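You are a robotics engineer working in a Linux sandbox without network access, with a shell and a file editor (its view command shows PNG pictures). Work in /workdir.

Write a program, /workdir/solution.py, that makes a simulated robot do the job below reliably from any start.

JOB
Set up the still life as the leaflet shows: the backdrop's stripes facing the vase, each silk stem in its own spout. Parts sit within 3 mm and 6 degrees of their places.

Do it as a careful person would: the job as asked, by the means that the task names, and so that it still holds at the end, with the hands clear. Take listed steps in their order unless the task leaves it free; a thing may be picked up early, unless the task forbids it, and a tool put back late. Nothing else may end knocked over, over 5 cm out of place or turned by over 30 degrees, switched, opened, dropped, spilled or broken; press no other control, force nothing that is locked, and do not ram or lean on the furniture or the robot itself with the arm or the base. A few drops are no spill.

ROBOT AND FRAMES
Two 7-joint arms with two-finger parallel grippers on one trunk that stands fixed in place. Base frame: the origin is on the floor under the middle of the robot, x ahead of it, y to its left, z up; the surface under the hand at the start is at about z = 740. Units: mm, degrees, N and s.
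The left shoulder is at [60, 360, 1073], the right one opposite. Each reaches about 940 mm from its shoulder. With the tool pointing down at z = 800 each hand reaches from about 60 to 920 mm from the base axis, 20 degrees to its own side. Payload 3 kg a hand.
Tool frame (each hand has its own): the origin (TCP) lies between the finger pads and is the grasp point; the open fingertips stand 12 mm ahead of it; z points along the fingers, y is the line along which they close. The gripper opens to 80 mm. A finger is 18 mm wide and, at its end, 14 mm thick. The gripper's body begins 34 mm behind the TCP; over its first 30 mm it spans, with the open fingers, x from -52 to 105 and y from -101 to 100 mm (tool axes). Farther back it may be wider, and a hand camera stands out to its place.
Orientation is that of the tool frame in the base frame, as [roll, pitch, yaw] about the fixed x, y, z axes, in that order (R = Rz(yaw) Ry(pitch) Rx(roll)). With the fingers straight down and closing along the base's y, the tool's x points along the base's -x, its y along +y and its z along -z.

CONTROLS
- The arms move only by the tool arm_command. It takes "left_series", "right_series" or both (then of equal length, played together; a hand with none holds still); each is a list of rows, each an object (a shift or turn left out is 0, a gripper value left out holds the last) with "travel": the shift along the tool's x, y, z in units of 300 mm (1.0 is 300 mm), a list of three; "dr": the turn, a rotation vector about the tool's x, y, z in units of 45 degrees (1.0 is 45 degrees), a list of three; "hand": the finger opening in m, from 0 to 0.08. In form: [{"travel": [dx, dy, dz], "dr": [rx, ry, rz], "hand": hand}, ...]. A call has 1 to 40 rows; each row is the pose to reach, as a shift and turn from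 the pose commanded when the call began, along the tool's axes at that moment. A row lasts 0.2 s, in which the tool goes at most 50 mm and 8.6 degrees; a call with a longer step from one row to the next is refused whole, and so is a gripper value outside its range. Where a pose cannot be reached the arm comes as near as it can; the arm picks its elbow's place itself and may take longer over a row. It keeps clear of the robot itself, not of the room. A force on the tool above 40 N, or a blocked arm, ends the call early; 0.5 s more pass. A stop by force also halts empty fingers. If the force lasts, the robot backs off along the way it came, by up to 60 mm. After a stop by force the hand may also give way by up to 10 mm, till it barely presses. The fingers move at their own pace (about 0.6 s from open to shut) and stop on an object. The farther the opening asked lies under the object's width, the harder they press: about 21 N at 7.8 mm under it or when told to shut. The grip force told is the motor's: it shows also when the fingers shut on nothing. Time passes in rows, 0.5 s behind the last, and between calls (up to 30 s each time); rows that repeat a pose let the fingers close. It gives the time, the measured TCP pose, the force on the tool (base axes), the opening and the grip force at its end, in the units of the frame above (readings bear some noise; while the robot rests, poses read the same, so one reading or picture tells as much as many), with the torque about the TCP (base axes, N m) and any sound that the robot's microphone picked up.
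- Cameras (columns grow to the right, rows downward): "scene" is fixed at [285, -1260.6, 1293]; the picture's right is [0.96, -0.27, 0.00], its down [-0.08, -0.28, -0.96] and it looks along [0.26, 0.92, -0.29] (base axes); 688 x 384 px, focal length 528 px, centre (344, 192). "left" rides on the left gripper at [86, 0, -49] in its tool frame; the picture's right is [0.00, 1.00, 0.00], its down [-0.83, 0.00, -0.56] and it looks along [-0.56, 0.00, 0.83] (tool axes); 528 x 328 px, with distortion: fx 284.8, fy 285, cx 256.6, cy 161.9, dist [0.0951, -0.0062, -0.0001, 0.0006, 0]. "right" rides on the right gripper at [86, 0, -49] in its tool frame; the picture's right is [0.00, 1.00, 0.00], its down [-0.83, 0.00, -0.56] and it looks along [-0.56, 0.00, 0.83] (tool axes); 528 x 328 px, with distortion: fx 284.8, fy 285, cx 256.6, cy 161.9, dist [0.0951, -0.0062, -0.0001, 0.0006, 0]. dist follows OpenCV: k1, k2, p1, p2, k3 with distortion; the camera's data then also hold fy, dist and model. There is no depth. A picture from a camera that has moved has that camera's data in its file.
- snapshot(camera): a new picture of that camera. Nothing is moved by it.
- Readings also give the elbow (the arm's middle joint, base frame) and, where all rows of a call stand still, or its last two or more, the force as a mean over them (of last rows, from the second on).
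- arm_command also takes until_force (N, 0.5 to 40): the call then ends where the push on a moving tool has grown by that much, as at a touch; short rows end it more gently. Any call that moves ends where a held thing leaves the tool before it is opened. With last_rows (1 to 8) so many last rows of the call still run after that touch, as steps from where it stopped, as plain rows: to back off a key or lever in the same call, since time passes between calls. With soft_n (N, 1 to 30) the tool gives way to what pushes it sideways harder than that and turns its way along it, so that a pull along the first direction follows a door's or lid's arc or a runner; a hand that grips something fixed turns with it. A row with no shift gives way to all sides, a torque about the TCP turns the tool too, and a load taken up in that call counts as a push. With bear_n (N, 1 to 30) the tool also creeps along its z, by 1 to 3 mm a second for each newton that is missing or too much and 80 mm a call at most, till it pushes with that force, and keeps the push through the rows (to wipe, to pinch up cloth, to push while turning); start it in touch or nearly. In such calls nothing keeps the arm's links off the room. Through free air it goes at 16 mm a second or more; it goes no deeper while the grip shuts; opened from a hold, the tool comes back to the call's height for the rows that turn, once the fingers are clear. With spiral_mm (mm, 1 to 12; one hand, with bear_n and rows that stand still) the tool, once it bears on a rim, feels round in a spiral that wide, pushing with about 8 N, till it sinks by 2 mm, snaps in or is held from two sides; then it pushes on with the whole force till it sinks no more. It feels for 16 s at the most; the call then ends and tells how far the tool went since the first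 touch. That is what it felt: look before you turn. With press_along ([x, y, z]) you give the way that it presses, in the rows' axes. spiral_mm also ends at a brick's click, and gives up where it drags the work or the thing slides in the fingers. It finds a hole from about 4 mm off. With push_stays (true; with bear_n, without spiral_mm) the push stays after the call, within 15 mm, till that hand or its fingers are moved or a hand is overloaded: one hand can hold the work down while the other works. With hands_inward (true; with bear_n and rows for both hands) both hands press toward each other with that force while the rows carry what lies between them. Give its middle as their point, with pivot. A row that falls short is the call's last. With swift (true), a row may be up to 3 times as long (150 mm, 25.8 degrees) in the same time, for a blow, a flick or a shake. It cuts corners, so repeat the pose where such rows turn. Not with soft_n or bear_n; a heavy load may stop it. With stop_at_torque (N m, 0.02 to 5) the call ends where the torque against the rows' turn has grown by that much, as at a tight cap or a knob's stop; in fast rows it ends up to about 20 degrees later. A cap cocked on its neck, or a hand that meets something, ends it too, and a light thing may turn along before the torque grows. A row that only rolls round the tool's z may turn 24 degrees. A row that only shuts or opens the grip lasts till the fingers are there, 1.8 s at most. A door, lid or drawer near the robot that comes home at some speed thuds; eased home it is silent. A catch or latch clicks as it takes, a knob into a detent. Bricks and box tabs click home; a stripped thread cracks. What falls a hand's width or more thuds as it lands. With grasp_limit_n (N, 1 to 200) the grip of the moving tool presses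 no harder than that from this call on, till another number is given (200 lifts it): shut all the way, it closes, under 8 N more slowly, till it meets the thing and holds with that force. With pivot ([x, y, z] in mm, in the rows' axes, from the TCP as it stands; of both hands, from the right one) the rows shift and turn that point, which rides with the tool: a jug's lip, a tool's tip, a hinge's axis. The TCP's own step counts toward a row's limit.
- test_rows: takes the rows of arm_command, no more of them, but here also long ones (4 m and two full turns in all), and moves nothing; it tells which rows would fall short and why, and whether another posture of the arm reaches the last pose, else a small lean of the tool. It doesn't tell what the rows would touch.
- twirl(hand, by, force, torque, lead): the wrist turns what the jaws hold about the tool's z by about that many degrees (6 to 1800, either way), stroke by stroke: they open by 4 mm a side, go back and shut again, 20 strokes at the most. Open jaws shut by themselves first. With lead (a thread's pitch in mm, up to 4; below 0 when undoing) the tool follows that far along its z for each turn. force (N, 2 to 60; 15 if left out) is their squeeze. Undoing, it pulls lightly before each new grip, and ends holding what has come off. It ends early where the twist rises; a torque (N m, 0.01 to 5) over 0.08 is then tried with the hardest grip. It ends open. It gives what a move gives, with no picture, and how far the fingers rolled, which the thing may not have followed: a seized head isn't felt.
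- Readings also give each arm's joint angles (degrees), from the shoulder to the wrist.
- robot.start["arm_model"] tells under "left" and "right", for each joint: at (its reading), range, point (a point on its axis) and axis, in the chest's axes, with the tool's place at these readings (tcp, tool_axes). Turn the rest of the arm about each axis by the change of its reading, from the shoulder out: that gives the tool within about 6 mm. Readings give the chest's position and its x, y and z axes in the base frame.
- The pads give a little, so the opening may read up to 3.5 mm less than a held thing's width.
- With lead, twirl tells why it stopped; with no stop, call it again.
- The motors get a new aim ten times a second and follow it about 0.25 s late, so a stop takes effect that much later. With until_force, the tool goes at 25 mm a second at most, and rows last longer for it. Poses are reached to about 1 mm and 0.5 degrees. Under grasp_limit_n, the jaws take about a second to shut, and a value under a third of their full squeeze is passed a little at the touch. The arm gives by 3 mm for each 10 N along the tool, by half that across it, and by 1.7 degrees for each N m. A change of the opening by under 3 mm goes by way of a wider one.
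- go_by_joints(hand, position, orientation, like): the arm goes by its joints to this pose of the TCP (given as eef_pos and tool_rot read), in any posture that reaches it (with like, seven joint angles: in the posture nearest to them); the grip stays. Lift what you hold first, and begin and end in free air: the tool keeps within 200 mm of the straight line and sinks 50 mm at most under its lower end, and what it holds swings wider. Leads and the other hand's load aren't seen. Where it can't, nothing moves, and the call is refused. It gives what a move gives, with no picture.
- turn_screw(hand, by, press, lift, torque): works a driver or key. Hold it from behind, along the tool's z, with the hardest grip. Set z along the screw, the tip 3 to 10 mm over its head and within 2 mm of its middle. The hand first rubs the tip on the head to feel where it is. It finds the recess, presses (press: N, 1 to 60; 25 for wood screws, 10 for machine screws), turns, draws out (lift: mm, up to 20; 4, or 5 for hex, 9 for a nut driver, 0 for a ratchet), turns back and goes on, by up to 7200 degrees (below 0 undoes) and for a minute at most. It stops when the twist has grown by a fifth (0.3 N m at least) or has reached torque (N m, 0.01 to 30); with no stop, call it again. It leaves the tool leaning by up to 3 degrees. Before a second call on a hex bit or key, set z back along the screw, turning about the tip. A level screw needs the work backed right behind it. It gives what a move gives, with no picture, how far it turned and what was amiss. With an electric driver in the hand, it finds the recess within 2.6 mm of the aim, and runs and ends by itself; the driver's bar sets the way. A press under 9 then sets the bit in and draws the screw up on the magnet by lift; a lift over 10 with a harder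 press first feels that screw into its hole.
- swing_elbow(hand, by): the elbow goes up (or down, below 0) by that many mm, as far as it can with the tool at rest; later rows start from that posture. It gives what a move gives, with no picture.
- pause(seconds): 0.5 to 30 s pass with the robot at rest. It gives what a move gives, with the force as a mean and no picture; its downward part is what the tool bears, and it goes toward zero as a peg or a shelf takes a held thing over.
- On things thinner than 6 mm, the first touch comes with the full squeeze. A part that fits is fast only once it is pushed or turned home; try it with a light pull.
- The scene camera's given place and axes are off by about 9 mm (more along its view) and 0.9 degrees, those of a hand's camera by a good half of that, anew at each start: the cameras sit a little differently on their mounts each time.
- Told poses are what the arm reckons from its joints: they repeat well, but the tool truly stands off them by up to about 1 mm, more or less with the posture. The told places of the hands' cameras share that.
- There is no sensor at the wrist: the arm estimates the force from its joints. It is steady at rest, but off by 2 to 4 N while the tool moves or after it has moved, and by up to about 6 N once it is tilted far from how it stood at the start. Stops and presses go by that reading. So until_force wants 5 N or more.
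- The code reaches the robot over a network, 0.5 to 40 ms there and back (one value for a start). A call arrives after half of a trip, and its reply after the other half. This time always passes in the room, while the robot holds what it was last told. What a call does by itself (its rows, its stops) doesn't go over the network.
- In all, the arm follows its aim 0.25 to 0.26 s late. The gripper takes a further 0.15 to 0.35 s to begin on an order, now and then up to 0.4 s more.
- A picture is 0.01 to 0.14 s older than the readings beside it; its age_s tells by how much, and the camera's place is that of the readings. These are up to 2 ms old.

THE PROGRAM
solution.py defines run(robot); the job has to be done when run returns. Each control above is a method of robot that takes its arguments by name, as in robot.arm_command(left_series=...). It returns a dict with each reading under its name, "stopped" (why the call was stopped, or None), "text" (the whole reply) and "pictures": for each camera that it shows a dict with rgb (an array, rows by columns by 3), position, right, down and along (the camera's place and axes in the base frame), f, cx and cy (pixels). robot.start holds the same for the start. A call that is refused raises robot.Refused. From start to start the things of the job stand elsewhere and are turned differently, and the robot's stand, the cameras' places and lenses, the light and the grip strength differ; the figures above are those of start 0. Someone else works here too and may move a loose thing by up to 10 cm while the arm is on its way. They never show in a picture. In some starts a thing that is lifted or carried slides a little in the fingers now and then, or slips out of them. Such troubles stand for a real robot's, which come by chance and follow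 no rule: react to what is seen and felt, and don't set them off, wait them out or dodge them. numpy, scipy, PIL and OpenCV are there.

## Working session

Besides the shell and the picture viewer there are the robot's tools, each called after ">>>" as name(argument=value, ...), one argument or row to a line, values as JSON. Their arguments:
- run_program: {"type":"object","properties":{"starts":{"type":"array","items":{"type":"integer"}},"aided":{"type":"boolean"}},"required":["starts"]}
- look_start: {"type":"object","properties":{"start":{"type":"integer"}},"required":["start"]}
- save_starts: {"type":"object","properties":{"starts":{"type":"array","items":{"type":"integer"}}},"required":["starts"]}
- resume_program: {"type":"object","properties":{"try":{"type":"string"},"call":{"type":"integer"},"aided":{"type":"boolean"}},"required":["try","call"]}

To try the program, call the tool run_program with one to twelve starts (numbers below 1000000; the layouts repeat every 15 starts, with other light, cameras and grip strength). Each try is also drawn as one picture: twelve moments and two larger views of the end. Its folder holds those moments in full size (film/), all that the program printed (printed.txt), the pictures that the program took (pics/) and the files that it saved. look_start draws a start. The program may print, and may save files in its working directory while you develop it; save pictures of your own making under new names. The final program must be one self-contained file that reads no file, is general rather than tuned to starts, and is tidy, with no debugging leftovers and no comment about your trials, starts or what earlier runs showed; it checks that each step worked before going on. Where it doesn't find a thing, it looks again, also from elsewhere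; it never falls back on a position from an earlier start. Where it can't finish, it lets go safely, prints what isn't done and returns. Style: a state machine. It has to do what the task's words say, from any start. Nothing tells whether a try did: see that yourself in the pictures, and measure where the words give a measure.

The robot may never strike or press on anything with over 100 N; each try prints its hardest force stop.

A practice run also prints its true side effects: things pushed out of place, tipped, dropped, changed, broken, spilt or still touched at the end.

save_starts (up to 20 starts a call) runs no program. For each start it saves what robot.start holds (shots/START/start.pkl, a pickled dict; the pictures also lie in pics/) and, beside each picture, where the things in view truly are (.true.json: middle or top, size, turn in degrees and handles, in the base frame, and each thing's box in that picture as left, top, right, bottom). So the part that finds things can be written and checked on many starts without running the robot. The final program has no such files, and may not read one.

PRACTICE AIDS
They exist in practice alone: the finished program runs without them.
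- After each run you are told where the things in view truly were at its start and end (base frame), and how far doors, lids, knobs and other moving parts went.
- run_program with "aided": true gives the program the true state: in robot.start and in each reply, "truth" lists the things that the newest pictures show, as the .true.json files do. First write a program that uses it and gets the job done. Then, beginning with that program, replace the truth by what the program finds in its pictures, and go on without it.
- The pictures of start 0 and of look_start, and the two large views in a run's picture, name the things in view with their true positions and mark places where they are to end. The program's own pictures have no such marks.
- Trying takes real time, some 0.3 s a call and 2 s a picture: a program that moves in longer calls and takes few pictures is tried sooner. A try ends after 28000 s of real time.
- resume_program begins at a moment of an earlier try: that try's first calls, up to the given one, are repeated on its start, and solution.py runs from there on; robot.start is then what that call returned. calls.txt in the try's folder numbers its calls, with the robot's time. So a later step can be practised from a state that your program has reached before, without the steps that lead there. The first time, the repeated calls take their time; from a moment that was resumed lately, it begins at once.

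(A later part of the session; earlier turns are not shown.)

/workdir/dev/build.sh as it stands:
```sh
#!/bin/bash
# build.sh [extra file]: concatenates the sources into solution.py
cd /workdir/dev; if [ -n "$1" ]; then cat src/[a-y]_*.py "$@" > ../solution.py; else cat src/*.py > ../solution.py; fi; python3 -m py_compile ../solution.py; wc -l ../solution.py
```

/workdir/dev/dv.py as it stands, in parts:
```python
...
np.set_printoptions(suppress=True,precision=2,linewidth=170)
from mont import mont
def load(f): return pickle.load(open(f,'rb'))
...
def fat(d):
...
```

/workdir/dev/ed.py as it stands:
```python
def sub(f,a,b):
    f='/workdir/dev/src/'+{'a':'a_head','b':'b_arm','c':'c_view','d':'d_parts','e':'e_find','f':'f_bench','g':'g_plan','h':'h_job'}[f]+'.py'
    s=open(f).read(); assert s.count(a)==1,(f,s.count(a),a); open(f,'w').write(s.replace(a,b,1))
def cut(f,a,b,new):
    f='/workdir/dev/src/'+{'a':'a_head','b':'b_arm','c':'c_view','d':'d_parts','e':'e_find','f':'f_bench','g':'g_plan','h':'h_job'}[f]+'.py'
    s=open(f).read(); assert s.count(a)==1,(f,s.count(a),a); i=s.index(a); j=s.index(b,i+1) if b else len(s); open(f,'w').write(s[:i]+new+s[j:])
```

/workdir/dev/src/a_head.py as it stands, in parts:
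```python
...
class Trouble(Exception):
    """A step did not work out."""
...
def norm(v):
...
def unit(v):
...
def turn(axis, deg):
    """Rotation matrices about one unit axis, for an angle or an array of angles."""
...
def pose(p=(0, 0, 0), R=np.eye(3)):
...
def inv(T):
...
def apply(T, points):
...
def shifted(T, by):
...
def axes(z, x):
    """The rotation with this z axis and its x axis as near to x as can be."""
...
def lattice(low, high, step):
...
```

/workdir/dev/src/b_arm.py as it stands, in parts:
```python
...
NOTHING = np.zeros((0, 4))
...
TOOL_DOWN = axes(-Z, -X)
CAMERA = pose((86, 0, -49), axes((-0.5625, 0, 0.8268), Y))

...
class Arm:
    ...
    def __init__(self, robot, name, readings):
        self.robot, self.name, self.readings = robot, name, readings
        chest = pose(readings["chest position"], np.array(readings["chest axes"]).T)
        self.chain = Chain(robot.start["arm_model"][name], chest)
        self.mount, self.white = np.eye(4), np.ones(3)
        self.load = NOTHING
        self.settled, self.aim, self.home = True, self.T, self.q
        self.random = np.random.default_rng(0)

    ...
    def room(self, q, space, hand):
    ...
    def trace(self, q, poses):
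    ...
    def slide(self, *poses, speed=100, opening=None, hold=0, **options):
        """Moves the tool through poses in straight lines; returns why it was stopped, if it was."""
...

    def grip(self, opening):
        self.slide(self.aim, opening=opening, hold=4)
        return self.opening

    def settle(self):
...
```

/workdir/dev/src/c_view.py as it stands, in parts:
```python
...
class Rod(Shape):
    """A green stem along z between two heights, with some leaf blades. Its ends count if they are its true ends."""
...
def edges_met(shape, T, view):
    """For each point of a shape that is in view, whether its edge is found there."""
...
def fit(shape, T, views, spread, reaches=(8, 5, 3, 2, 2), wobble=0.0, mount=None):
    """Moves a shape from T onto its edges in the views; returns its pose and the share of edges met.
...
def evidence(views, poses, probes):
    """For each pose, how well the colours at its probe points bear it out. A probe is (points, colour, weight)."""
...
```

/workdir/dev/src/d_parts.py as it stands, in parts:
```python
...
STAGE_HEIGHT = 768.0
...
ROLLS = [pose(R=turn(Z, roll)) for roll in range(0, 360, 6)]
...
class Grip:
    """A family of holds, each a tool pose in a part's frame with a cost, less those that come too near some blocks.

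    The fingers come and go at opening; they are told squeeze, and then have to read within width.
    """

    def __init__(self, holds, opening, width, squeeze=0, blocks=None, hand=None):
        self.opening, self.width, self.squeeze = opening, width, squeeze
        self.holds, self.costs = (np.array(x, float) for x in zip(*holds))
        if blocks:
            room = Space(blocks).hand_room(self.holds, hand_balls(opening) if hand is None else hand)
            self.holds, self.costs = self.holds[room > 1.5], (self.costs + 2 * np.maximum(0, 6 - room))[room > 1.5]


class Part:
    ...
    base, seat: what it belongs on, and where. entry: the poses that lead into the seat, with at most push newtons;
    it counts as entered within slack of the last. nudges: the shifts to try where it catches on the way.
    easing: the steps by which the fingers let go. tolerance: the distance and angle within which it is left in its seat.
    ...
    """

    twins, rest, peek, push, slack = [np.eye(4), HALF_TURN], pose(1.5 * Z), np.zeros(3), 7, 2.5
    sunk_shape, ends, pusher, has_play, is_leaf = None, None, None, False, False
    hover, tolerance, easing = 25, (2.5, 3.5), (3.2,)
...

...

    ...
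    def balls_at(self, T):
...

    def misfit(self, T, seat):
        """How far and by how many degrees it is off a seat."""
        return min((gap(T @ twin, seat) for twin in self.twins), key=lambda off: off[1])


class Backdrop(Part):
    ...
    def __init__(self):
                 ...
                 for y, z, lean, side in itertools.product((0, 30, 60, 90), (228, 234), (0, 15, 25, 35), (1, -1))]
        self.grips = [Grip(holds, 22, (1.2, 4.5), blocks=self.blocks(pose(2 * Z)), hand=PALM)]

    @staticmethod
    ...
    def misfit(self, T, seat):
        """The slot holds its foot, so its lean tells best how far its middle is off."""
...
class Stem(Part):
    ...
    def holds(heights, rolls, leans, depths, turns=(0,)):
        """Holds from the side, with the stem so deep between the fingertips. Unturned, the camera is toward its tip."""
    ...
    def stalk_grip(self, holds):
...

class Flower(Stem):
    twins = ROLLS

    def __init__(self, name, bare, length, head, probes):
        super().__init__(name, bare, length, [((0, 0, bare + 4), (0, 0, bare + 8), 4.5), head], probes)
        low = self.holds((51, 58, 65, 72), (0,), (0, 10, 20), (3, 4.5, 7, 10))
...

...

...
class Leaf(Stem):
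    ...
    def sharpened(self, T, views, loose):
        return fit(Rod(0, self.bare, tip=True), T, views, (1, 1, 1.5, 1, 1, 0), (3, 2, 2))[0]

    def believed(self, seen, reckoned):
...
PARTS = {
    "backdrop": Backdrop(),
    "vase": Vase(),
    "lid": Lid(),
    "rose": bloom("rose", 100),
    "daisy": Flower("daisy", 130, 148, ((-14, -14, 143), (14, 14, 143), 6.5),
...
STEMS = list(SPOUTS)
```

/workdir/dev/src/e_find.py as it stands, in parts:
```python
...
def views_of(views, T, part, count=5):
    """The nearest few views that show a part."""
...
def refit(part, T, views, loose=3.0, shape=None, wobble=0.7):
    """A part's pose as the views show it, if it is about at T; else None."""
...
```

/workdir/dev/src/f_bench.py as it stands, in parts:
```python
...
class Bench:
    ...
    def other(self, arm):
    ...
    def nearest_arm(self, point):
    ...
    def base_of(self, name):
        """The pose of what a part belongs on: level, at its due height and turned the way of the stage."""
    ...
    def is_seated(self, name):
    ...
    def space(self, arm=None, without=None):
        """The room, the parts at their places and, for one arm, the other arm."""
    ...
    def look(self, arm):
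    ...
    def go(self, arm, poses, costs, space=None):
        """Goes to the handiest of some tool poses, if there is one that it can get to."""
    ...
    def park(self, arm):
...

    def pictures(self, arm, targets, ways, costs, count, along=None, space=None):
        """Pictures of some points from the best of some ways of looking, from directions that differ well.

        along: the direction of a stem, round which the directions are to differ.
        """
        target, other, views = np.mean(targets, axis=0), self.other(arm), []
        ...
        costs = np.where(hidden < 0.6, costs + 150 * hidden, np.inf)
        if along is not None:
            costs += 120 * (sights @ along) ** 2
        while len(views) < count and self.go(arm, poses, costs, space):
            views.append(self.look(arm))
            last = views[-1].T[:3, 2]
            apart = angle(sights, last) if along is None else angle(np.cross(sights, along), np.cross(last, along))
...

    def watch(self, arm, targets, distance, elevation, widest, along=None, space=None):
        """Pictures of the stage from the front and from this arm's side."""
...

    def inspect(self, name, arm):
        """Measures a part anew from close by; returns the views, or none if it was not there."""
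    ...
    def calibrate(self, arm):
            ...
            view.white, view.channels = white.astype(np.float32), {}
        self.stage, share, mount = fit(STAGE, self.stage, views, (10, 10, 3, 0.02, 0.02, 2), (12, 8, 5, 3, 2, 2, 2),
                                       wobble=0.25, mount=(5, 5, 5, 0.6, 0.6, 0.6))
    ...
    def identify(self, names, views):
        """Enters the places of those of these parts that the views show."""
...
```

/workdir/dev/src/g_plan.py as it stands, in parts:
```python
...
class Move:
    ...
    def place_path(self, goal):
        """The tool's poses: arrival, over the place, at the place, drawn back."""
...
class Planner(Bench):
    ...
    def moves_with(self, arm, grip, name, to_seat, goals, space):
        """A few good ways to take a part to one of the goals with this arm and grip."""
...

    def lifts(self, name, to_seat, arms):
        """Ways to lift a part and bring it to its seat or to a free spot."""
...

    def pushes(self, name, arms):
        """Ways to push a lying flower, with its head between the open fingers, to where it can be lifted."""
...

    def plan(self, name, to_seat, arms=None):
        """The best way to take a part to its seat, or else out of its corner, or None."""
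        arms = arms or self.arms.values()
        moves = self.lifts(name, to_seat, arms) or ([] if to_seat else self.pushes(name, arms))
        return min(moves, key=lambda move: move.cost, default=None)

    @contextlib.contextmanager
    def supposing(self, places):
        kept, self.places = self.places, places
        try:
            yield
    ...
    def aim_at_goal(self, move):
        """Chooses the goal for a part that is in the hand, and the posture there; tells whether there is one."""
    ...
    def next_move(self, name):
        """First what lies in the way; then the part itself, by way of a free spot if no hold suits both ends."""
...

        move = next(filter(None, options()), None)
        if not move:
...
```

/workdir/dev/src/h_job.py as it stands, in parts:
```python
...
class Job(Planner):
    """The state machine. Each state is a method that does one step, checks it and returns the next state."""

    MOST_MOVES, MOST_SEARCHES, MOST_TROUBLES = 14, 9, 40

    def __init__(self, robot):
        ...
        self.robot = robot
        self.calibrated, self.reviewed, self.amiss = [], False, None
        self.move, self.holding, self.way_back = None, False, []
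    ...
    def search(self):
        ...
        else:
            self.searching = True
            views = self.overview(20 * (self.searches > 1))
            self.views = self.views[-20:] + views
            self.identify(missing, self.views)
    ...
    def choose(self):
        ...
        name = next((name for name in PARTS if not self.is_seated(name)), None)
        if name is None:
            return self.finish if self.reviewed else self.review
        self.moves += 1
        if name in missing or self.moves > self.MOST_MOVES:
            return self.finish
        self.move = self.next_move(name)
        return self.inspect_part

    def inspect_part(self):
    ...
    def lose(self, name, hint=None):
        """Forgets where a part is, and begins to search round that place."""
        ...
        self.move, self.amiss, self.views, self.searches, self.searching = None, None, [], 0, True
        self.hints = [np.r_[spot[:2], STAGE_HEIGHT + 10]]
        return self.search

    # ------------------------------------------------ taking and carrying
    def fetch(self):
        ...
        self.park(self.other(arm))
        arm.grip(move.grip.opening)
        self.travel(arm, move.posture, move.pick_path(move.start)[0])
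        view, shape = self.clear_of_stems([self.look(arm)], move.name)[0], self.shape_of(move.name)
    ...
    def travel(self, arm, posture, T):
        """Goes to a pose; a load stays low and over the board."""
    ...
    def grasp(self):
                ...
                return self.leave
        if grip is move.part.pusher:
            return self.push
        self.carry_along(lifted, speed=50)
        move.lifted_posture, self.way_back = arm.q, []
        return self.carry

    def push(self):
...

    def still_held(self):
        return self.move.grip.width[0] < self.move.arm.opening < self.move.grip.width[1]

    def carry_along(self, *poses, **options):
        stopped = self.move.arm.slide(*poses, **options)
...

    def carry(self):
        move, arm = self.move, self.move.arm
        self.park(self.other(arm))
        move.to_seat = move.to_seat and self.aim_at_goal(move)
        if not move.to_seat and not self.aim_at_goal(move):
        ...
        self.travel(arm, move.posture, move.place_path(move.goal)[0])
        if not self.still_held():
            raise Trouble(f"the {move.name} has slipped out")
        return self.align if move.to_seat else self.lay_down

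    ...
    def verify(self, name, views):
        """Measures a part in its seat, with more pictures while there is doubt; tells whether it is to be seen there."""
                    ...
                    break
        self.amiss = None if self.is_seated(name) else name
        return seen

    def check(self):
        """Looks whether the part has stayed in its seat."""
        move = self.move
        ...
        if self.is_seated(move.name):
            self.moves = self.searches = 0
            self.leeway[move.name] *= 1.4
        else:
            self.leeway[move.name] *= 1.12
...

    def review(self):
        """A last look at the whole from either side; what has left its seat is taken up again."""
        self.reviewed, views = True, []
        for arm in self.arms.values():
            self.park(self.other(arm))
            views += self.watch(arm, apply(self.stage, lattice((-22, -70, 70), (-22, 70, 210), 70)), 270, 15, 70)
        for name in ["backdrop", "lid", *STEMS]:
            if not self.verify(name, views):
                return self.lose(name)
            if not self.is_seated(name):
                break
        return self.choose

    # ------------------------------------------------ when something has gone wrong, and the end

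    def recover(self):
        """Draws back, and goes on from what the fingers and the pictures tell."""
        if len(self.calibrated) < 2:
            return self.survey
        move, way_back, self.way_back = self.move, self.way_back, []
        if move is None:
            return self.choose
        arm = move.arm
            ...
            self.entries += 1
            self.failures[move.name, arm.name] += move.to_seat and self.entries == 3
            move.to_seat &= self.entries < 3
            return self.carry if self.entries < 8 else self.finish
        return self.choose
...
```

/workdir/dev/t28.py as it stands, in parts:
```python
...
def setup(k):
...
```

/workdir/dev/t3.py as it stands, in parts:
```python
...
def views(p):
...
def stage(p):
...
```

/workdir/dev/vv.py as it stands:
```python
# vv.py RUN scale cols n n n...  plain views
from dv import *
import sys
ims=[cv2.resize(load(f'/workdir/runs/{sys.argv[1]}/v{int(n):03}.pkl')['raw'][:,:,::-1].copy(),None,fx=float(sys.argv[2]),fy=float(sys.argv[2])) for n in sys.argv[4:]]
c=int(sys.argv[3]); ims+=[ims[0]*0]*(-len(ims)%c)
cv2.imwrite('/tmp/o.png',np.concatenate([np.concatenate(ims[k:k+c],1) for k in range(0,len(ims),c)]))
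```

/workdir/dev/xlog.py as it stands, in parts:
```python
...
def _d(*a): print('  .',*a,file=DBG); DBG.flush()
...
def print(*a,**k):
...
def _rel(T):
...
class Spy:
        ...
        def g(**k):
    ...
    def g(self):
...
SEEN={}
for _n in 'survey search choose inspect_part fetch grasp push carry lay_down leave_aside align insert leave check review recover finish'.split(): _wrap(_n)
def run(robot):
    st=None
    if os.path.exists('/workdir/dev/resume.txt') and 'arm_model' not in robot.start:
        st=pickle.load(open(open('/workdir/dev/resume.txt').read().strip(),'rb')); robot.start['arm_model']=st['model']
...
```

```bash
cd /workdir/dev; cp -r src src_old5; python3 - <<'E'
from ed import *
# leaves that lie flat
sub('d','''        return fit(Rod(0, self.bare, tip=True), T, views, (1, 1, 1.5, 1, 1, 0), (3, 2, 2))[0]
''','''        T = fit(Rod(0, self.bare, tip=True), T, views, (1, 1, 1.5, 1, 1, 0), (3, 2, 2))[0]
        lies_flat = abs(T[2, 0]) > 0.96
        return pose(T[:3, 3], axes(T[:3, 2], np.sign(T[2, 0]) * Z)) if lies_flat else T
''')
# the stage's height
sub('f','(10, 10, 3, 0.02, 0.02, 2)','(10, 10, 0.15, 0.02, 0.02, 2)')
# viewpoints
sub('f','''        self.searching = True
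        self.random''','''        self.searching = True
        self.eyes, self.shunned = [], []
        self.random''')
sub('f','''        if along is not None:
            costs += 120 * (sights @ along) ** 2
        while len(views) < count and self.go(arm, poses, costs, space):
            views.append(self.look(arm))
''','''        costs += 60 * sum(norm(eyes - eye) < 70 for eye in self.shunned)
        if along is not None:
            costs += 120 * (sights @ along) ** 2
        if landmarks is not None:
            x, y, z = np.moveaxis((landmarks - eyes[:, None]) @ (poses @ CAMERA)[:, :3, :3], -1, 0)
            costs += 60 * np.mean((abs(y) > 0.54 * z) | (y > 0.28 * z) & (abs(x) < 0.4 * z), axis=1)
        while len(views) < count and self.go(arm, poses, costs, space):
            views.append(self.look(arm))
            self.eyes.append(views[-1].eye)
''')
sub('f','''count, along=None, space=None):
        """Pictures of some points from the best of some ways of looking, from directions that differ well.

        along: the direction of a stem, round which the directions are to differ.
''','''count, along=None, space=None, landmarks=None):
        """Pictures of some points from the best of some ways of looking, from directions that differ well.

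        along: the direction of a stem, round which the directions are to differ.
        landmarks: further points that should be in the pictures, clear of the fingers.
''')
cut('f','    def watch(self','    def inspect(','''    def watch(self, arm, targets, distance, elevation, widest, **options):
        """Pictures of the stage from the front and from this arm's side."""
        side = 1 if arm.name == "right" else -1
        ways = np.array(list(itertools.product((0, 45, 100), range(-20, widest + 1, 10), (0, 12, 28), range(-135, 181, 45))))
        costs = abs(ways - [0, 45, 0, 0]) @ [0.35, 0.15, 0.7, 0]
        return self.pictures(arm, targets, (ways + [distance, 0, elevation, 0]) * [1, side, 1, 1], costs, 2, **options)

    def watch_seat(self, arm, name, seat, space=None):
        part, options = PARTS[name], {}
        if name in STEMS:
            options = {"along": seat[:3, 2], "landmarks": apply(self.base_of(name), lattice((0, -45, 8), (0, 45, 42), 34))}
        return self.watch(arm, apply(seat, part.foot), *part.watching, space=space, **options)

''')
# examine
sub('h','''        move.lifted_posture, self.way_back = arm.q, []
        return self.carry
''','''        move.lifted_posture, self.way_back = arm.q, []
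        return self.examine
''')
sub('h','''    def carry(self):
        move, arm = self.move, self.move.arm
        self.park(self.other(arm))
''','''    def examine(self):
        """Short of its seat, the hand's own camera looks whether a flower has turned or slid in the fingers."""
        move, arm, part = self.move, self.move.arm, self.move.part
        self.park(self.other(arm))
        if not (move.to_seat and isinstance(part, Flower) and self.aim_at_goal(move)):
            return self.carry
        arrival = move.place_path(move.goal)[0]
        for short in (arrival @ pose(-back * Z) for back in (130, 100, 70)):
            postures = arm.trace(move.posture, [arrival, short])
            if postures is not None and arm.room(postures[-1:], self.space(arm), arm.hand)[0] > 10:
                self.travel(arm, postures[-1], short)
                break
        view = self.look(arm)
        self.check_grip()
        T = refit(part, move.held, [view])
        if T is not None and edges_met(part.shape, T, view).sum() > 17:
            move.hold = inv(T) @ arm.T
            arm.load = part.balls_at(inv(move.hold))
        else:
            print(f"the {move.name} has turned in the fingers")
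            move.to_seat, move.lift = False, 130 * Z
            arm.load = np.concatenate([part.balls_at(pose(R=turn(Y, by)) @ inv(move.hold)) for by in (0, 25, 50, 75)])
        return self.carry

    def carry(self):
        move, arm = self.move, self.move.arm
''')
sub('h','''        if not self.still_held():
            raise Trouble(f"the {move.name} has slipped out")
        return self.align''','''        self.check_grip()
        return self.align''')
sub('h','''                if not self.still_held():
                    raise Trouble(f"the {move.name} has slipped out")
''','''                self.check_grip()
''')
sub('h','''    def carry_along(self''','''    def check_grip(self):
        if not self.still_held():
            raise Trouble(f"the {self.move.name} has slipped out")

    def carry_along(self''')
sub('h','''            return self.carry if self.entries < 8''','''            return self.examine if self.entries < 8''')
sub('h','''        move, way_back, self.way_back = self.move, self.way_back, []
''','''        move, way_back, self.way_back = self.move, self.way_back, []
        self.eyes, self.shunned = [], self.shunned + self.eyes
''')
sub('h','''            self.moves = self.searches = 0
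''','''            self.moves = self.searches = 0
            self.eyes, self.shunned = [], []
''')
E
python3 - <<'E'
exec(open('/workdir/dev/dv.py').read().replace('from mont import mont',''))
p=PARTS['daisy']; hold=p.grips[0].holds[5]
for by in (0,50): print(apply(pose(R=turn(Y,by))@inv(hold),[0*Z,140*Z]))
E
grep -n 'landmarks\|self.watch(' src/*.py | cut -c1-150
```

```text
[[ 50.23   0.    16.36]
 [-87.65   0.    -7.95]]
[[ 44.81   0.   -27.96]
 [-62.43   0.    62.03]]
src/f_bench.py:139:    def pictures(self, arm, targets, ways, costs, count, along=None, space=None, landmarks=None):
src/f_bench.py:143:        landmarks: further points that should be in the pictures, clear of the fingers.
src/f_bench.py:153:        if landmarks is not None:
src/f_bench.py:154:            x, y, z = np.moveaxis((landmarks - eyes[:, None]) @ (poses @ CAMERA)[:, :3, :3], -1, 0)
src/f_bench.py:184:            options = {"along": seat[:3, 2], "landmarks": apply(self.base_of(name), lattice((0, -45, 8), (0, 45, 42), 34))}
src/f_bench.py:185:        return self.watch(arm, apply(seat, part.foot), *part.watching, space=space, **options)
src/h_job.py:352:            views += self.watch(arm, apply(self.stage, lattice((-22, -70, 70), (-22, 70, 210), 70)), 270, 15, 70)
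```

```bash
cd /workdir/dev; python3 - <<'E'
from ed import *
sub('h','''    def carry(self):
        move, arm = self.move, self.move.arm
''','''    def carry(self):
        move, arm = self.move, self.move.arm
        self.park(self.other(arm))
''')
cut('g','''        move = next(filter(None, options()), None)''',None,'''        return next(filter(None, options()), None)
''')
sub('h','''        if name is None:
            return self.finish if self.reviewed else self.review
        self.moves += 1
        if name in missing or self.moves > self.MOST_MOVES:
            return self.finish
        self.move = self.next_move(name)
        return self.inspect_part
''','''        if not self.reviewed and (name is None or self.entries >= self.MOST_ENTRIES):
            return self.review
        self.moves += 1
        if name is None or name in missing or self.moves > self.MOST_MOVES:
            return self.finish
        self.move = self.next_move(name)
        return self.inspect_part if self.move else self.reconsider

    def reconsider(self):
        """There seems to be no way to take the next part, so it is measured anew, from other sides."""
        name = next(name for name in PARTS if not self.is_seated(name))
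        print(f"no way is found to take the {name}")
        self.eyes, self.shunned = [], self.shunned + self.eyes
        return self.choose if self.inspect(name, self.nearest_arm(self.places[name][:3, 3])) else self.lose(name)
''')
sub('h','MOST_MOVES, MOST_SEARCHES, MOST_TROUBLES = 14, 9, 40','MOST_MOVES, MOST_SEARCHES, MOST_ENTRIES, MOST_TROUBLES = 14, 9, 3, 40')
sub('h','''move.to_seat and self.entries == 3
            move.to_seat &= self.entries < 3''','''move.to_seat and self.entries == self.MOST_ENTRIES
            move.to_seat &= self.entries < self.MOST_ENTRIES''')
sub('h','''        """A last look at the whole from either side;''','''        """A look at the whole from either side;''')
sub('h','''        for name in ["backdrop", "lid", *STEMS]:
            if not self.verify(name, views):
                return self.lose(name)
            if not self.is_seated(name):
                break
''','''        for name in filter(self.is_seated, ["backdrop", "lid", *STEMS]):
            if not self.verify(name, views):
                return self.lose(name)
            if not self.is_seated(name):
                break
''')
sub('h','''        self.amiss = None if self.is_seated(name) else name
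        return seen
''','''        self.amiss = None if self.is_seated(name) else name
        if name == "lid" and not seen:
            del self.places["vase"]
        return seen
''')
E
sed -i "s/'survey search choose inspect_part fetch grasp push carry/'survey search choose reconsider inspect_part fetch grasp push examine carry/" xlog.py
cat > x13.py <<'E'
def _truth(j,tag):
    a=j.move.arm; j.robot.snapshot(camera=a.name); t=TRUTH['silk rose']
    _d(tag,'rose',(np.array(t['centre'])-j.stage[:3,3]).round(1),t['yaw'],t.get('tilt'),'op',a.opening,'tool',_rel(a.T))
def push(self):
    move,arm=self.move,self.move.arm
    _truth(self,'open'); self.look(arm)
    arm.slide(arm.aim,opening=0,hold=9,grasp_limit_n=5); _truth(self,'pinched 5'); self.look(arm)
    arm.slide(shifted(arm.aim,40*unit(move.lift)),speed=25,until_force=7); _truth(self,'dragged 40'); self.look(arm)
    arm.slide(shifted(arm.aim,25*Z),speed=25,hold=2); _truth(self,'lifted'); self.look(arm)
    arm.slide(arm.aim,opening=0,hold=9,grasp_limit_n=200); _truth(self,'pinched full'); self.look(arm)
    arm.slide(shifted(arm.aim,60*Z),speed=25,hold=2); _truth(self,'lifted'); self.look(arm)
    return None
Job.push=push
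E
echo /workdir/runs/031_start264/state249.pkl > resume.txt; ls /workdir/runs/031_start264/state*; ./build.sh xlog.py x13.py; grep -n '^24[7-9]\|^250' /workdir/runs/031_start264/calls.txt
```

```text
/workdir/runs/031_start264/state066.pkl
/workdir/runs/031_start264/state123.pkl
/workdir/runs/031_start264/state168.pkl
/workdir/runs/031_start264/state214.pkl
/workdir/runs/031_start264/state249.pkl
/workdir/runs/031_start264/state276.pkl
/workdir/runs/031_start264/state293.pkl
/workdir/runs/031_start264/state301.pkl
/workdir/runs/031_start264/state330.pkl
2410 ../solution.py
247:247 381.1 s go_by_joints
248:248 382.2 s pause
249:249 382.2 s snapshot
250:250 386.8 s go_by_joints
```

>>> resume_program(
  try="031_start264",
  call=249,
  aided=true,
)

```text
start 264: the program ran to its end; ended at 908 s after 334 calls; force stops 0; side effects: none; picture: runs/032_start264/film.png
truly, at the start (base frame, mm): striped backdrop middle [705.0, 265.0, 877.0], turned 0.0 degrees; flat vase middle [624.0, -122.0, 796.0], turned 84.0 degrees; five spout lid middle [723.0, -298.0, 776.0], turned 142.0 degrees; silk fern middle [765.0, 150.0, 835.0], turned -90.0 degrees; silk daisy middle [555.0, -52.0, 762.0], turned -67.0 degrees; silk rose middle [887.0, 82.0, 758.0], turned 166.0 degrees; silk poppy middle [576.0, 57.0, 762.0], turned 7.0 degrees; silk leaf sprig middle [644.0, 150.0, 834.0], turned -90.0 degrees; still life board middle [705.0, -75.0, 766.0], turned -90.0 degrees; still life stage middle [755.0, -75.0, 771.0], turned -90.0 degrees
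truly, at the end (base frame, mm): striped backdrop middle [807.0, -75.0, 893.0], turned -90.0 degrees; flat vase middle [733.0, -73.0, 812.0], turned 90.0 degrees; five spout lid middle [733.0, -74.0, 871.0], turned 90.0 degrees; silk fern middle [632.0, -62.0, 754.0], turned 12.0 degrees; silk daisy middle [555.0, -52.0, 762.0], turned -68.0 degrees; silk rose middle [930.0, 78.0, 752.0], turned -166.0 degrees; silk poppy middle [576.0, 57.0, 762.0], turned 7.0 degrees; silk leaf sprig middle [644.0, 150.0, 834.0], turned -90.0 degrees; still life stage middle [755.0, -75.0, 771.0], turned -90.0 degrees; still life board middle [705.0, -75.0, 766.0], turned -90.0 degrees
stage [754.86 -74.77 768.  ] calls 334 real 871
```

```bash
cd /workdir/dev; grep -v 'fit#\| view \|swing' /workdir/runs/032_start264/debug.txt | sed 's/  */ /g; s/\[ /[/g' | grep -v 'true\|place' | head -40 | cut -c1-170; python3 vv.py 032_start264 0.8 3 $(grep -A30 '^push' /workdir/runs/032_start264/debug.txt | grep -o 'view [0-9]*' | cut -d' ' -f2 | head -6)
```

```text
survey #0 t382 r315 cpu1 
 . MOVED striped backdrop [57.5 8.9 125. ] -90.0 -> [64.5 8.9 125. ] -90.0 4
 . MOVED striped backdrop [64.5 -0.5 125. ] -90.0 -> [82.5 -0.5 125. ] -90.0 11
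 . MOVED flat vase [-22.5 1.5 44. ] 90.0 -> [-14.5 1.5 55. ] 90.0 7
 . MOVED five spout lid [-23.5 1.5 103. ] 90.0 -> [-8.5 1.5 114. ] 90.0 7
 . MOVED still life stage [-0.5 -0.5 3. ] -90.0 -> [2.5 -0.5 12. ] -90.0 7
search #36 t433 r364 cpu3 
 . MOVED striped backdrop [83.1 -0.2 125. ] -90.0 -> [52.1 -0.2 125. ] -90.0 3
 . MOVED flat vase [-13.9 1.8 55. ] 90.0 -> [-21.9 1.8 44. ] 90.0 0
 . MOVED five spout lid [-7.9 1.8 114. ] 90.0 -> [-21.9 0.8 103. ] 90.0 0
 . MOVED still life stage [3.1 -0.2 12. ] -90.0 -> [0.1 -0.2 3. ] -90.0 0
choose #65 t471 r416 cpu17 
search #65 t471 r416 cpu17 
choose #94 t519 r463 cpu27 
search #94 t519 r463 cpu27 
choose #123 t568 r512 cpu38 
search #123 t568 r512 cpu38 
choose #153 t616 r557 cpu47 
search #153 t616 r557 cpu47 
choose #179 t658 r603 cpu57 
search #179 t658 r603 cpu57 
choose #209 t704 r658 cpu67 
search #209 t704 r658 cpu67 
choose #238 t754 r709 cpu77 
search #238 t754 r709 cpu77 
choose #267 t801 r761 cpu88 
search #267 t801 r761 cpu88 
choose #296 t846 r813 cpu100 
inspect_part #296 t846 r815 cpu103 rose left ASIDE c423 o52 hold[-16.3 7.3 121.5] z[0.9 -0.4 -0.14]
fetch #305 t876 r838 cpu105 rose left ASIDE c474 o52 hold[-21. -0.8 121.5] z[0.89 -0.43 -0.14]
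 . #306 cmd left rows5 op52.1 F[0.2, 0.7, -1.4] 
grasp #310 t882 r843 cpu105 
 . #311 cmd left rows4 op52.1 F[1.2, 2.9, -1.0] 
 . #312 cmd left rows9 op52.1 F[1.5, 2.7, 0.7] 
 . #313 cmd left rows5 op52.1 F[1.4, 2.5, 0.5] 
 . open rose [132.1 156.8 -10. ] 166.0 87 op 52.1 tool [141.5 207.8 14.1] z[0.41 -0.18 -0.9 ] y[-0.12 -0.98 0.14]
 . #316 cmd left rows10 op24.4 F[1.4, 2.3, 0.5] 
 . pinched 5 rose [131.1 151.8 -10. ] 166.0 87 op 24.4 tool [141.6 207.8 14.3] z[0.41 -0.18 -0.9 ] y[-0.12 -0.98 0.14]
 . #319 cmd left rows8 op24.4 F[-0.4, 0.6, 1.7] 
 . dragged 40 rose [134.1 190.8 -8. ] 168.0 90 op 24.4 tool [142.8 247.7 14.3] z[0.41 -0.18 -0.9 ] y[-0.12 -0.98 0.14]Traceback (most recent call last):
  File "/workdir/dev/vv.py", line 5, in <module>
    c=int(sys.argv[3]); ims+=[ims[0]*0]*(-len(ims)%c)
                              ~~~^^^
IndexError: list index out of range
```

View /tmp/o.png

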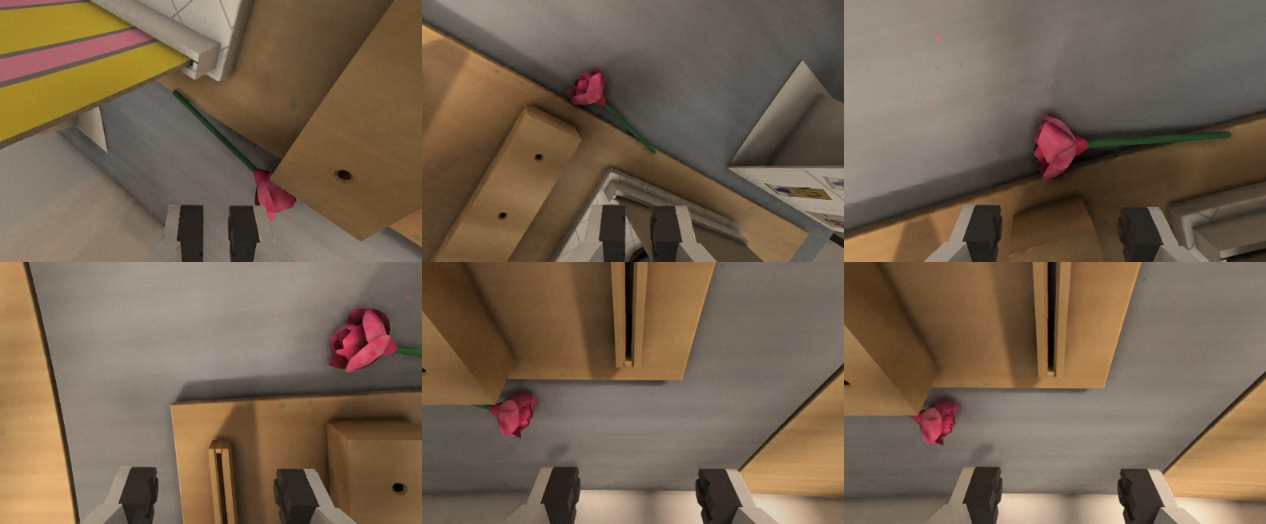

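```bash
cd /workdir/dev; f=/workdir/runs/032_start264/debug.txt; grep 'place \|^!!' $f | cut -c1-120; grep -A30 'dragged 40' $f | grep -v 'fit#' | sed 's/  */ /g; s/\[ /[/g' | cut -c1-150;  python3 vv.py 032_start264 0.8 3 $(grep -A30 'open rose' $f | grep -o 'view [0-9]*' | cut -d' ' -f2 | head -6)
```

```text
  . place backdrop [58.1  0.7 -2.3] z[ 0.02 -0.02  1.  ] y[0.01 1.   0.02]  [2.5 1.6]
  . place fern [-107.7  -64.2  -10.7] z[-0.2   0.98  0.  ] y[-0.98 -0.2   0.  ]  
  . place daisy [-240.4  -39.9  -20.1] z[0.52 0.83 0.19] y[-0.85  0.53  0.  ]  
  . place sprig [-110.6  224.3  -11.3] z[-0.03  0.    1.  ] y[ 0.01  1.   -0.  ]  
  . place poppy [-254.4  120.7  -18.1] z[0.97 0.15 0.17] y[-0.15  0.99 -0.  ]  
  . place rose [115.5  89.9 -12.7] z[0.2  0.98 0.06] y[-0.98  0.2  -0.  ]  
 . dragged 40 rose [134.1 190.8 -8. ] 168.0 90 op 24.4 tool [142.8 247.7 14.3] z[0.41 -0.18 -0.9 ] y[-0.12 -0.98 0.14]
 . view 96 left az-146 el78 eye [204. 256. 99.]
 . #323 cmd left rows7 op24.1 F[0.2, 1.9, 0.0] 
 . lifted rose [135.1 190.8 16. ] 168.0 89 op 24.1 tool [142.5 247.8 38.6] z[0.41 -0.18 -0.9 ] y[-0.12 -0.98 0.14]
 . view 97 left az-146 el78 eye [204. 256. 123.]
 . #327 cmd left rows10 op0.0 F[-0.1, 1.7, 0.2] stopped in row 3 (left hand): the held thing left the tool 
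 . pinched full rose [175.1 152.8 -16. ] -166.0 82 op 0.0 tool [142.5 247.8 38.6] z[0.41 -0.18 -0.9 ] y[-0.12 -0.98 0.14]
 . view 98 left az-146 el78 eye [204. 256. 123.]
 . #331 cmd left rows14 op0.0 F[2.4, 1.2, -1.3] 
 . lifted rose [175.1 152.8 -16. ] -166.0 82 op 0.0 tool [142.9 247.4 98.8] z[0.41 -0.18 -0.9 ] y[-0.12 -0.98 0.14]
 . view 99 left az-146 el78 eye [204. 256. 184.]
```

View /tmp/o.png

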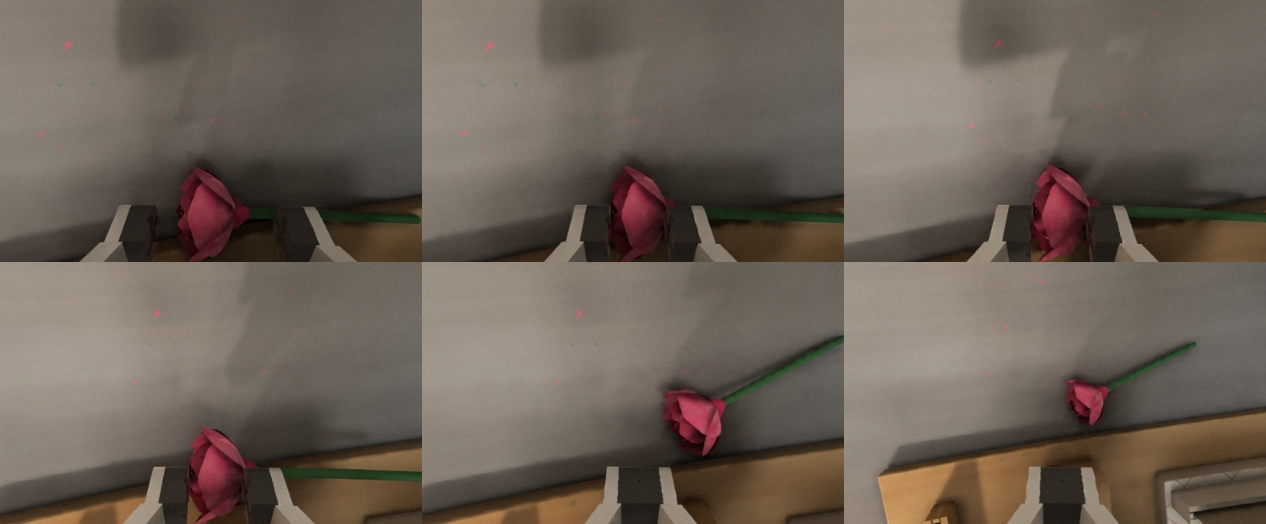

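```bash
cd /workdir/dev; python3 - <<'E'
from ed import *
sub('d','''they are told squeeze, and then have to read within width.
    """

    def __init__(self, holds, opening, width, squeeze=0, blocks=None, hand=None):
        self.opening, self.width, self.squeeze = opening, width, squeeze
''','''they are told squeeze, press with force at most, and have to read within width.
    """

    def __init__(self, holds, opening, width, squeeze=0, force=FULL_FORCE, blocks=None, hand=None):
        self.opening, self.width, self.squeeze, self.force = opening, width, squeeze, force
''')
sub('d','sunk_shape, ends, pusher, has_play, is_leaf = None, None, None, False, False','sunk_shape, ends, has_play, is_leaf = None, None, False, False')
cut('d','''        self.grips = [
            self.stalk_grip([(g, cost + 0.3''','''    def misfit(self, T, seat):
        return norm(T[:3, 3] - seat''','''        along_head = self.holds([head[0][2] + 1], (0, 2, 4), (-8, 0, 8), (-6, -4, -2, 1), (80, 90, 100, 260, 270, 280))
        along_head = [shifted(g, side * Y) for (g, _), side in itertools.product(along_head, (-10, -5, 0, 5, 10))]
        self.grips = [
            self.stalk_grip([(g, cost + 0.3 * (g[2, 3] - 50) + 25 * abs(g[2, 2] + 0.2)) for g, cost in low]),
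            self.stalk_grip([(g, cost + 0.1 * abs(g[2, 3] - 0.6 * bare) + 15 * abs(g[2, 2])) for g, cost in anywhere]),
            Grip([(g, 80 + 40 * abs(g[2, 1])) for g, _ in across_head], 60, (20, 54), force=6, blocks=self.blocks()[:2]),
            Grip([(g, 80 + 40 * abs(g[2, 0]) + 4 * norm(g[:2, 3] * [1, 0.7])) for g in along_head], 52, (3, 42), force=5,
                 blocks=self.blocks())]

''')
sub('d','''class Flower(Stem):
    twins = ROLLS
''','''class Flower(Stem):
    """Where its stalk cannot be reached, it is lifted by the head, gently, since a hard squeeze would eject it."""

    twins = ROLLS
''')
sub('b','''CAMERA = pose(''','''FULL_FORCE = 200
CAMERA = pose(''')
sub('b','''        self.load = NOTHING
        self.settled''','''        self.load, self.force = NOTHING, FULL_FORCE
        self.settled''')
sub('b','''    def grip(self, opening):
        self.slide(self.aim, opening=opening, hold=4)
        return self.opening
''','''    def grip(self, opening, force=None):
        """Sets the fingers and, if it is given, their greatest force from now on; returns what they read."""
        options = {} if force in (None, self.force) else {"grasp_limit_n": force}
        self.force = force or self.force
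        self.slide(self.aim, opening=opening, hold=4 if self.force == FULL_FORCE else 9, **options)
        return self.opening
''')
sub('h','''        arm.grip(move.grip.opening)
        self.travel(''','''        arm.grip(move.grip.opening, move.grip.force)
        self.travel(''')
sub('h','''        if grip is move.part.pusher:
            return self.push
''','')
cut('h','    def push(self):','    def still_held','')
cut('g','    def pushes(self','    @contextlib.contextmanager','')
cut('g','    def lifts(self','    @contextlib.contextmanager','''    def plan(self, name, to_seat, arms=None):
        """The best way to take a part to its seat or to a free spot, or None."""
        goals, space, moves = self.goals(name, to_seat), self.space(without=name), []
        for grip in PARTS[name].grips[:1 if to_seat else None]:
            if len(goals[0]) and not any(move.cost < 130 for move in moves):
                for arm in arms or self.arms.values():
                    moves += self.moves_with(arm, grip, name, to_seat, goals, space)
        return min(moves, key=lambda move: move.cost, default=None)

''')
E
sed -i "s/ grasp push examine/ grasp examine/; s/ and 'arm_model' not in robot.start:/ and robot.start['time']>1:/" xlog.py; cat t28.py t10.py
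cat > t53.py <<'E'
from t28 import *
from ov import *
d='/workdir/runs/031_start264'; st=load(d+'/state330.pkl')
b=setup(9); b.stage=st['stage']; b.leaflet=st['leaflet']
ns=[int(x) for x in os.popen(f"awk '/^search #30/{{f=1}} f' {d}/debug.txt | grep -o 'view [0-9]*' | cut -d' ' -f2").read().split()]
vs=[fat(load(f'{d}/v{n:03}.pkl')) for n in ns]; print(ns)
b.places={k:T for k,T in st['places'].items() if k not in('vase','lid')}
t=time.time(); b.identify(['vase','lid'],vs); print(time.time()-t,{k:(inv(b.stage)@T)[:3,3].round(1) for k,T in b.places.items()})
T=st['places']['vase']; p=PARTS['vase']; near=views_of(vs,T,p); print([v.n for v in near],evidence(near,[T],p.probes),fit(p.shape,T,near,(10,10,10,12,12,12),(10,8,6,4,3,2,2),wobble=.7)[1])
E
python3 t53.py
```

```text
from dv import *
import sys
class FakeRobot:
    def __init__(s,k): s.start=load(f'/workdir/shots/{k}/start.pkl')
LAY=load('layouts.pkl')
def setup(k):
    b=Planner(FakeRobot(k)); b.stage,b.leaflet,P=LAY[k]; b.places=dict(P); b.searching=False
    if k==12:
        b.places['daisy']=b.stage@pose((4,274.6,-13),axes((.973,-.225,.052),-Z)); b.places['poppy']=b.stage@pose((-71,386,-28),axes((.10,-.14,.985),-X))
    return b
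def diag(b,name,top=8):
    space=b.space(without=name); arms=list(b.arms.values())
    for gi,grip in enumerate(PARTS[name].grips):
        starts=b.places[name]@np.array(PARTS[name].twins)
        poses=(starts[None]@grip.holds[:,None]).reshape(-1,4,4)
        spare=np.max([a.chain.wrists(poses)[1] for a in arms],axis=0)
        ok=(poses[:,2,2]<.4)
        cr=np.full(len(poses),np.inf); cr[ok]=crowding(space,poses[ok],grip.opening)
        print(name,'grip',gi,len(poses),'reach',(ok&(spare>4)).sum(),'free',np.isfinite(cr).sum(),'both',(np.isfinite(cr)&(spare>4)).sum(),'max spare of free',spare[np.isfinite(cr)].max() if np.isfinite(cr).any() else None)
        c=cr+2*np.maximum(0,20-spare)+np.repeat(grip.costs,len(starts))
        for k in np.argsort(c)[:top]:
            if np.isfinite(c[k]):
                g=grip.holds[k//len(starts)]; m=Move(name,b.arms['left'],grip,g,b.lift_of(name),False)
                path=m.pick_path(starts[k%len(starts)])
                q=b.arms['left'].chain.postures(poses[k]); 
                print('   c%.0f cr%.0f spare%.0f'%(c[k],cr[k],spare[k]),'s%.0f'%g[2,3],'z',poses[k][:3,2].round(2),'x',poses[k][:3,0].round(2),'nq',len(q),[len(b.arms['left'].chain.postures(T)) for T in path],'post',b.arms['left'].posture(path,space,b.arms['left'].home) is not None)
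if __name__=='__main__':
    b=setup(9); diag(b,'rose')
    b=setup(12); b.places.pop('poppy'); diag(b,'daisy'); b.places['backdrop']=b.seat_of('backdrop'); diag(b,'daisy'); b.places.pop('fern'); print('no fern'); diag(b,'daisy')
from dv import *
import sys
class FakeRobot:
    def __init__(s,k): s.start=load(f'/workdir/shots/{k}/start.pkl')
NM={'rose':'silk rose','daisy':'silk daisy','poppy':'silk poppy'}
LAY=load('layouts.pkl')
for k in map(int,sys.argv[1:]) if sys.argv[1:] else range(15):
    b=Planner(FakeRobot(k)); b.stage,b.leaflet,P=LAY[k]; b.places=dict(P); b.searching=False; txt=[]
    if k==12:
        b.places['daisy']=b.stage@pose((4,274.6,-13),axes((.973,-.225,.052),-Z)); b.places['poppy']=b.stage@pose((-71,386,-28),axes((.10,-.14,.985),-X))
    for name in PARTS:
        for _ in range(7):
            t=time.time()
            try: m=b.next_move(name)
            except Trouble as e: txt.append(f'FAIL {name}'); b.places[name]=b.seat_of(name); break
            g=m.hold
            txt.append(f"{m.name}{'' if m.to_seat else '->ASIDE'} {m.arm.name[0]} {m.cost:.0f}"+(f" o{m.grip.opening} s{g[2,3]:.0f} b{-np.degrees(np.arcsin(g[2,2])):.0f}" if m.name in STEMS else '')+f" {time.time()-t:.0f}s")
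            b.places[m.name]=m.goal if m.to_seat else m.part.settled(m.goal); txt[-1]+="" if m.to_seat else str(apply(inv(b.stage)@m.goal,m.part.middle)[:2].round())
            if m.to_seat: break
    print(k,*txt,sep=' | ',flush=True)
[68, 69, 70, 71, 72, 73, 74, 75, 76]
6.750840187072754 {'poppy': array([-253.9,  120.6,  -18.3]), 'daisy': array([-239.2,  -40.6,  -19.4]), 'sprig': array([-110. ,  224.4,  -11.7]), 'backdrop': array([58. , -0.6, -0. ]), 'fern': array([-125.1,  -65.2,  -12.7]), 'rose': array([117. , 115.8, -19.4])}
[73, 72, 74, 70, 75] [0.52] 0.3970988213961922
```

```bash
cd /workdir/dev; python3 - <<'E'
from ed import *
sub('h','''        if name == "lid" and not seen:
            del self.places["vase"]
''','')
sub('h','''        if not self.reviewed and (name is None or self.entries >= self.MOST_ENTRIES):
            return self.review
        self.moves += 1
        if name is None or name in missing or self.moves > self.MOST_MOVES:
            return self.finish
''','''        self.moves += 1
        if name in missing or self.moves > self.MOST_MOVES or name is None and self.reviewed:
            return self.finish
        if name is None or self.in_doubt:
            return self.review
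''')
sub('h','''        self.calibrated, self.reviewed, self.amiss = [], False, None''','''        self.calibrated, self.reviewed, self.in_doubt, self.amiss = [], False, False, None''')
sub('h','''        self.hints = [np.r_[spot[:2], STAGE_HEIGHT + 10]]
''','''        self.hints = [np.r_[spot[:2], STAGE_HEIGHT + 10]]
        self.in_doubt |= name == "lid" and self.is_seated("vase")
''')
sub('h','''            self.failures[move.name, arm.name] += move.to_seat and self.entries == self.MOST_ENTRIES
            move.to_seat &= self.entries < self.MOST_ENTRIES
''','''            if move.to_seat and self.entries >= self.MOST_ENTRIES:
                self.failures[move.name, arm.name] += 1
                move.to_seat, self.in_doubt = False, True
''')
cut('h','    def review(self):','    # ------------------------------------------------ when some','''    def review(self):
        """A look at the whole from either side; what has left its seat is taken up again."""
        self.in_doubt, views = False, []
        for arm in self.arms.values():
            self.park(self.other(arm))
            views += self.watch(arm, apply(self.stage, lattice((-22, -70, 70), (-22, 70, 210), 70)), 270, 15, 70)
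        for name in itertools.takewhile(self.is_seated, PARTS):
            if name == "vase" and self.is_seated("lid"):
                continue
            if not self.verify(name, views):
                return self.lose(name)
            if not self.is_seated(name):
                return self.choose
        self.reviewed = True
        return self.choose

''')
E
sed -i 's/            try: m=b.next_move(name)/            m=b.next_move(name)/; s/            except Trouble as e: txt/            if not m: txt/' t10.py; timeout 560 python3 t10.py 9 12 6 2>&1 | cut -c1-900
```

```text
9 | backdrop l 168 1s | vase r 57 0s | lid r 57 0s | fern->ASIDE l 116 o11 s65 b24 1s[-147. -159.] | rose->ASIDE l 365 o52 s126 b8 1s[-124.   37.] | rose r 131 o11 s73 b10 1s | daisy l 107 o11 s73 b10 1s | poppy r 104 o11 s67 b10 0s | sprig r 148 o11 s65 b17 0s | fern r 229 o11 s66 b-0 0s
12 | poppy->ASIDE l 97 o11 s98 b24 1s[-101. -208.] | backdrop l 108 1s | vase r 62 0s | lid r 57 0s | rose r 157 o11 s60 b10 0s | daisy->ASIDE l 262 o11 s123 b-12 0s[-170.  -61.] | daisy l 91 o11 s59 b10 1s | poppy r 71 o11 s65 b10 1s | sprig r 132 o11 s65 b24 0s | fern l 106 o11 s65 b24 0s
6 | backdrop l 54 3s | vase r 53 0s | lid r 50 0s | rose l 200 o11 s51 b-0 0s | daisy l 118 o11 s74 b10 0s | poppy r 98 o11 s67 b10 0s | sprig r 231 o11 s61 b24 0s | fern l 96 o11 s65 b24 0s
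```

```bash
cd /workdir/dev; rm -f resume.txt; ./build.sh xlog.py
```

```text
2364 ../solution.py
```

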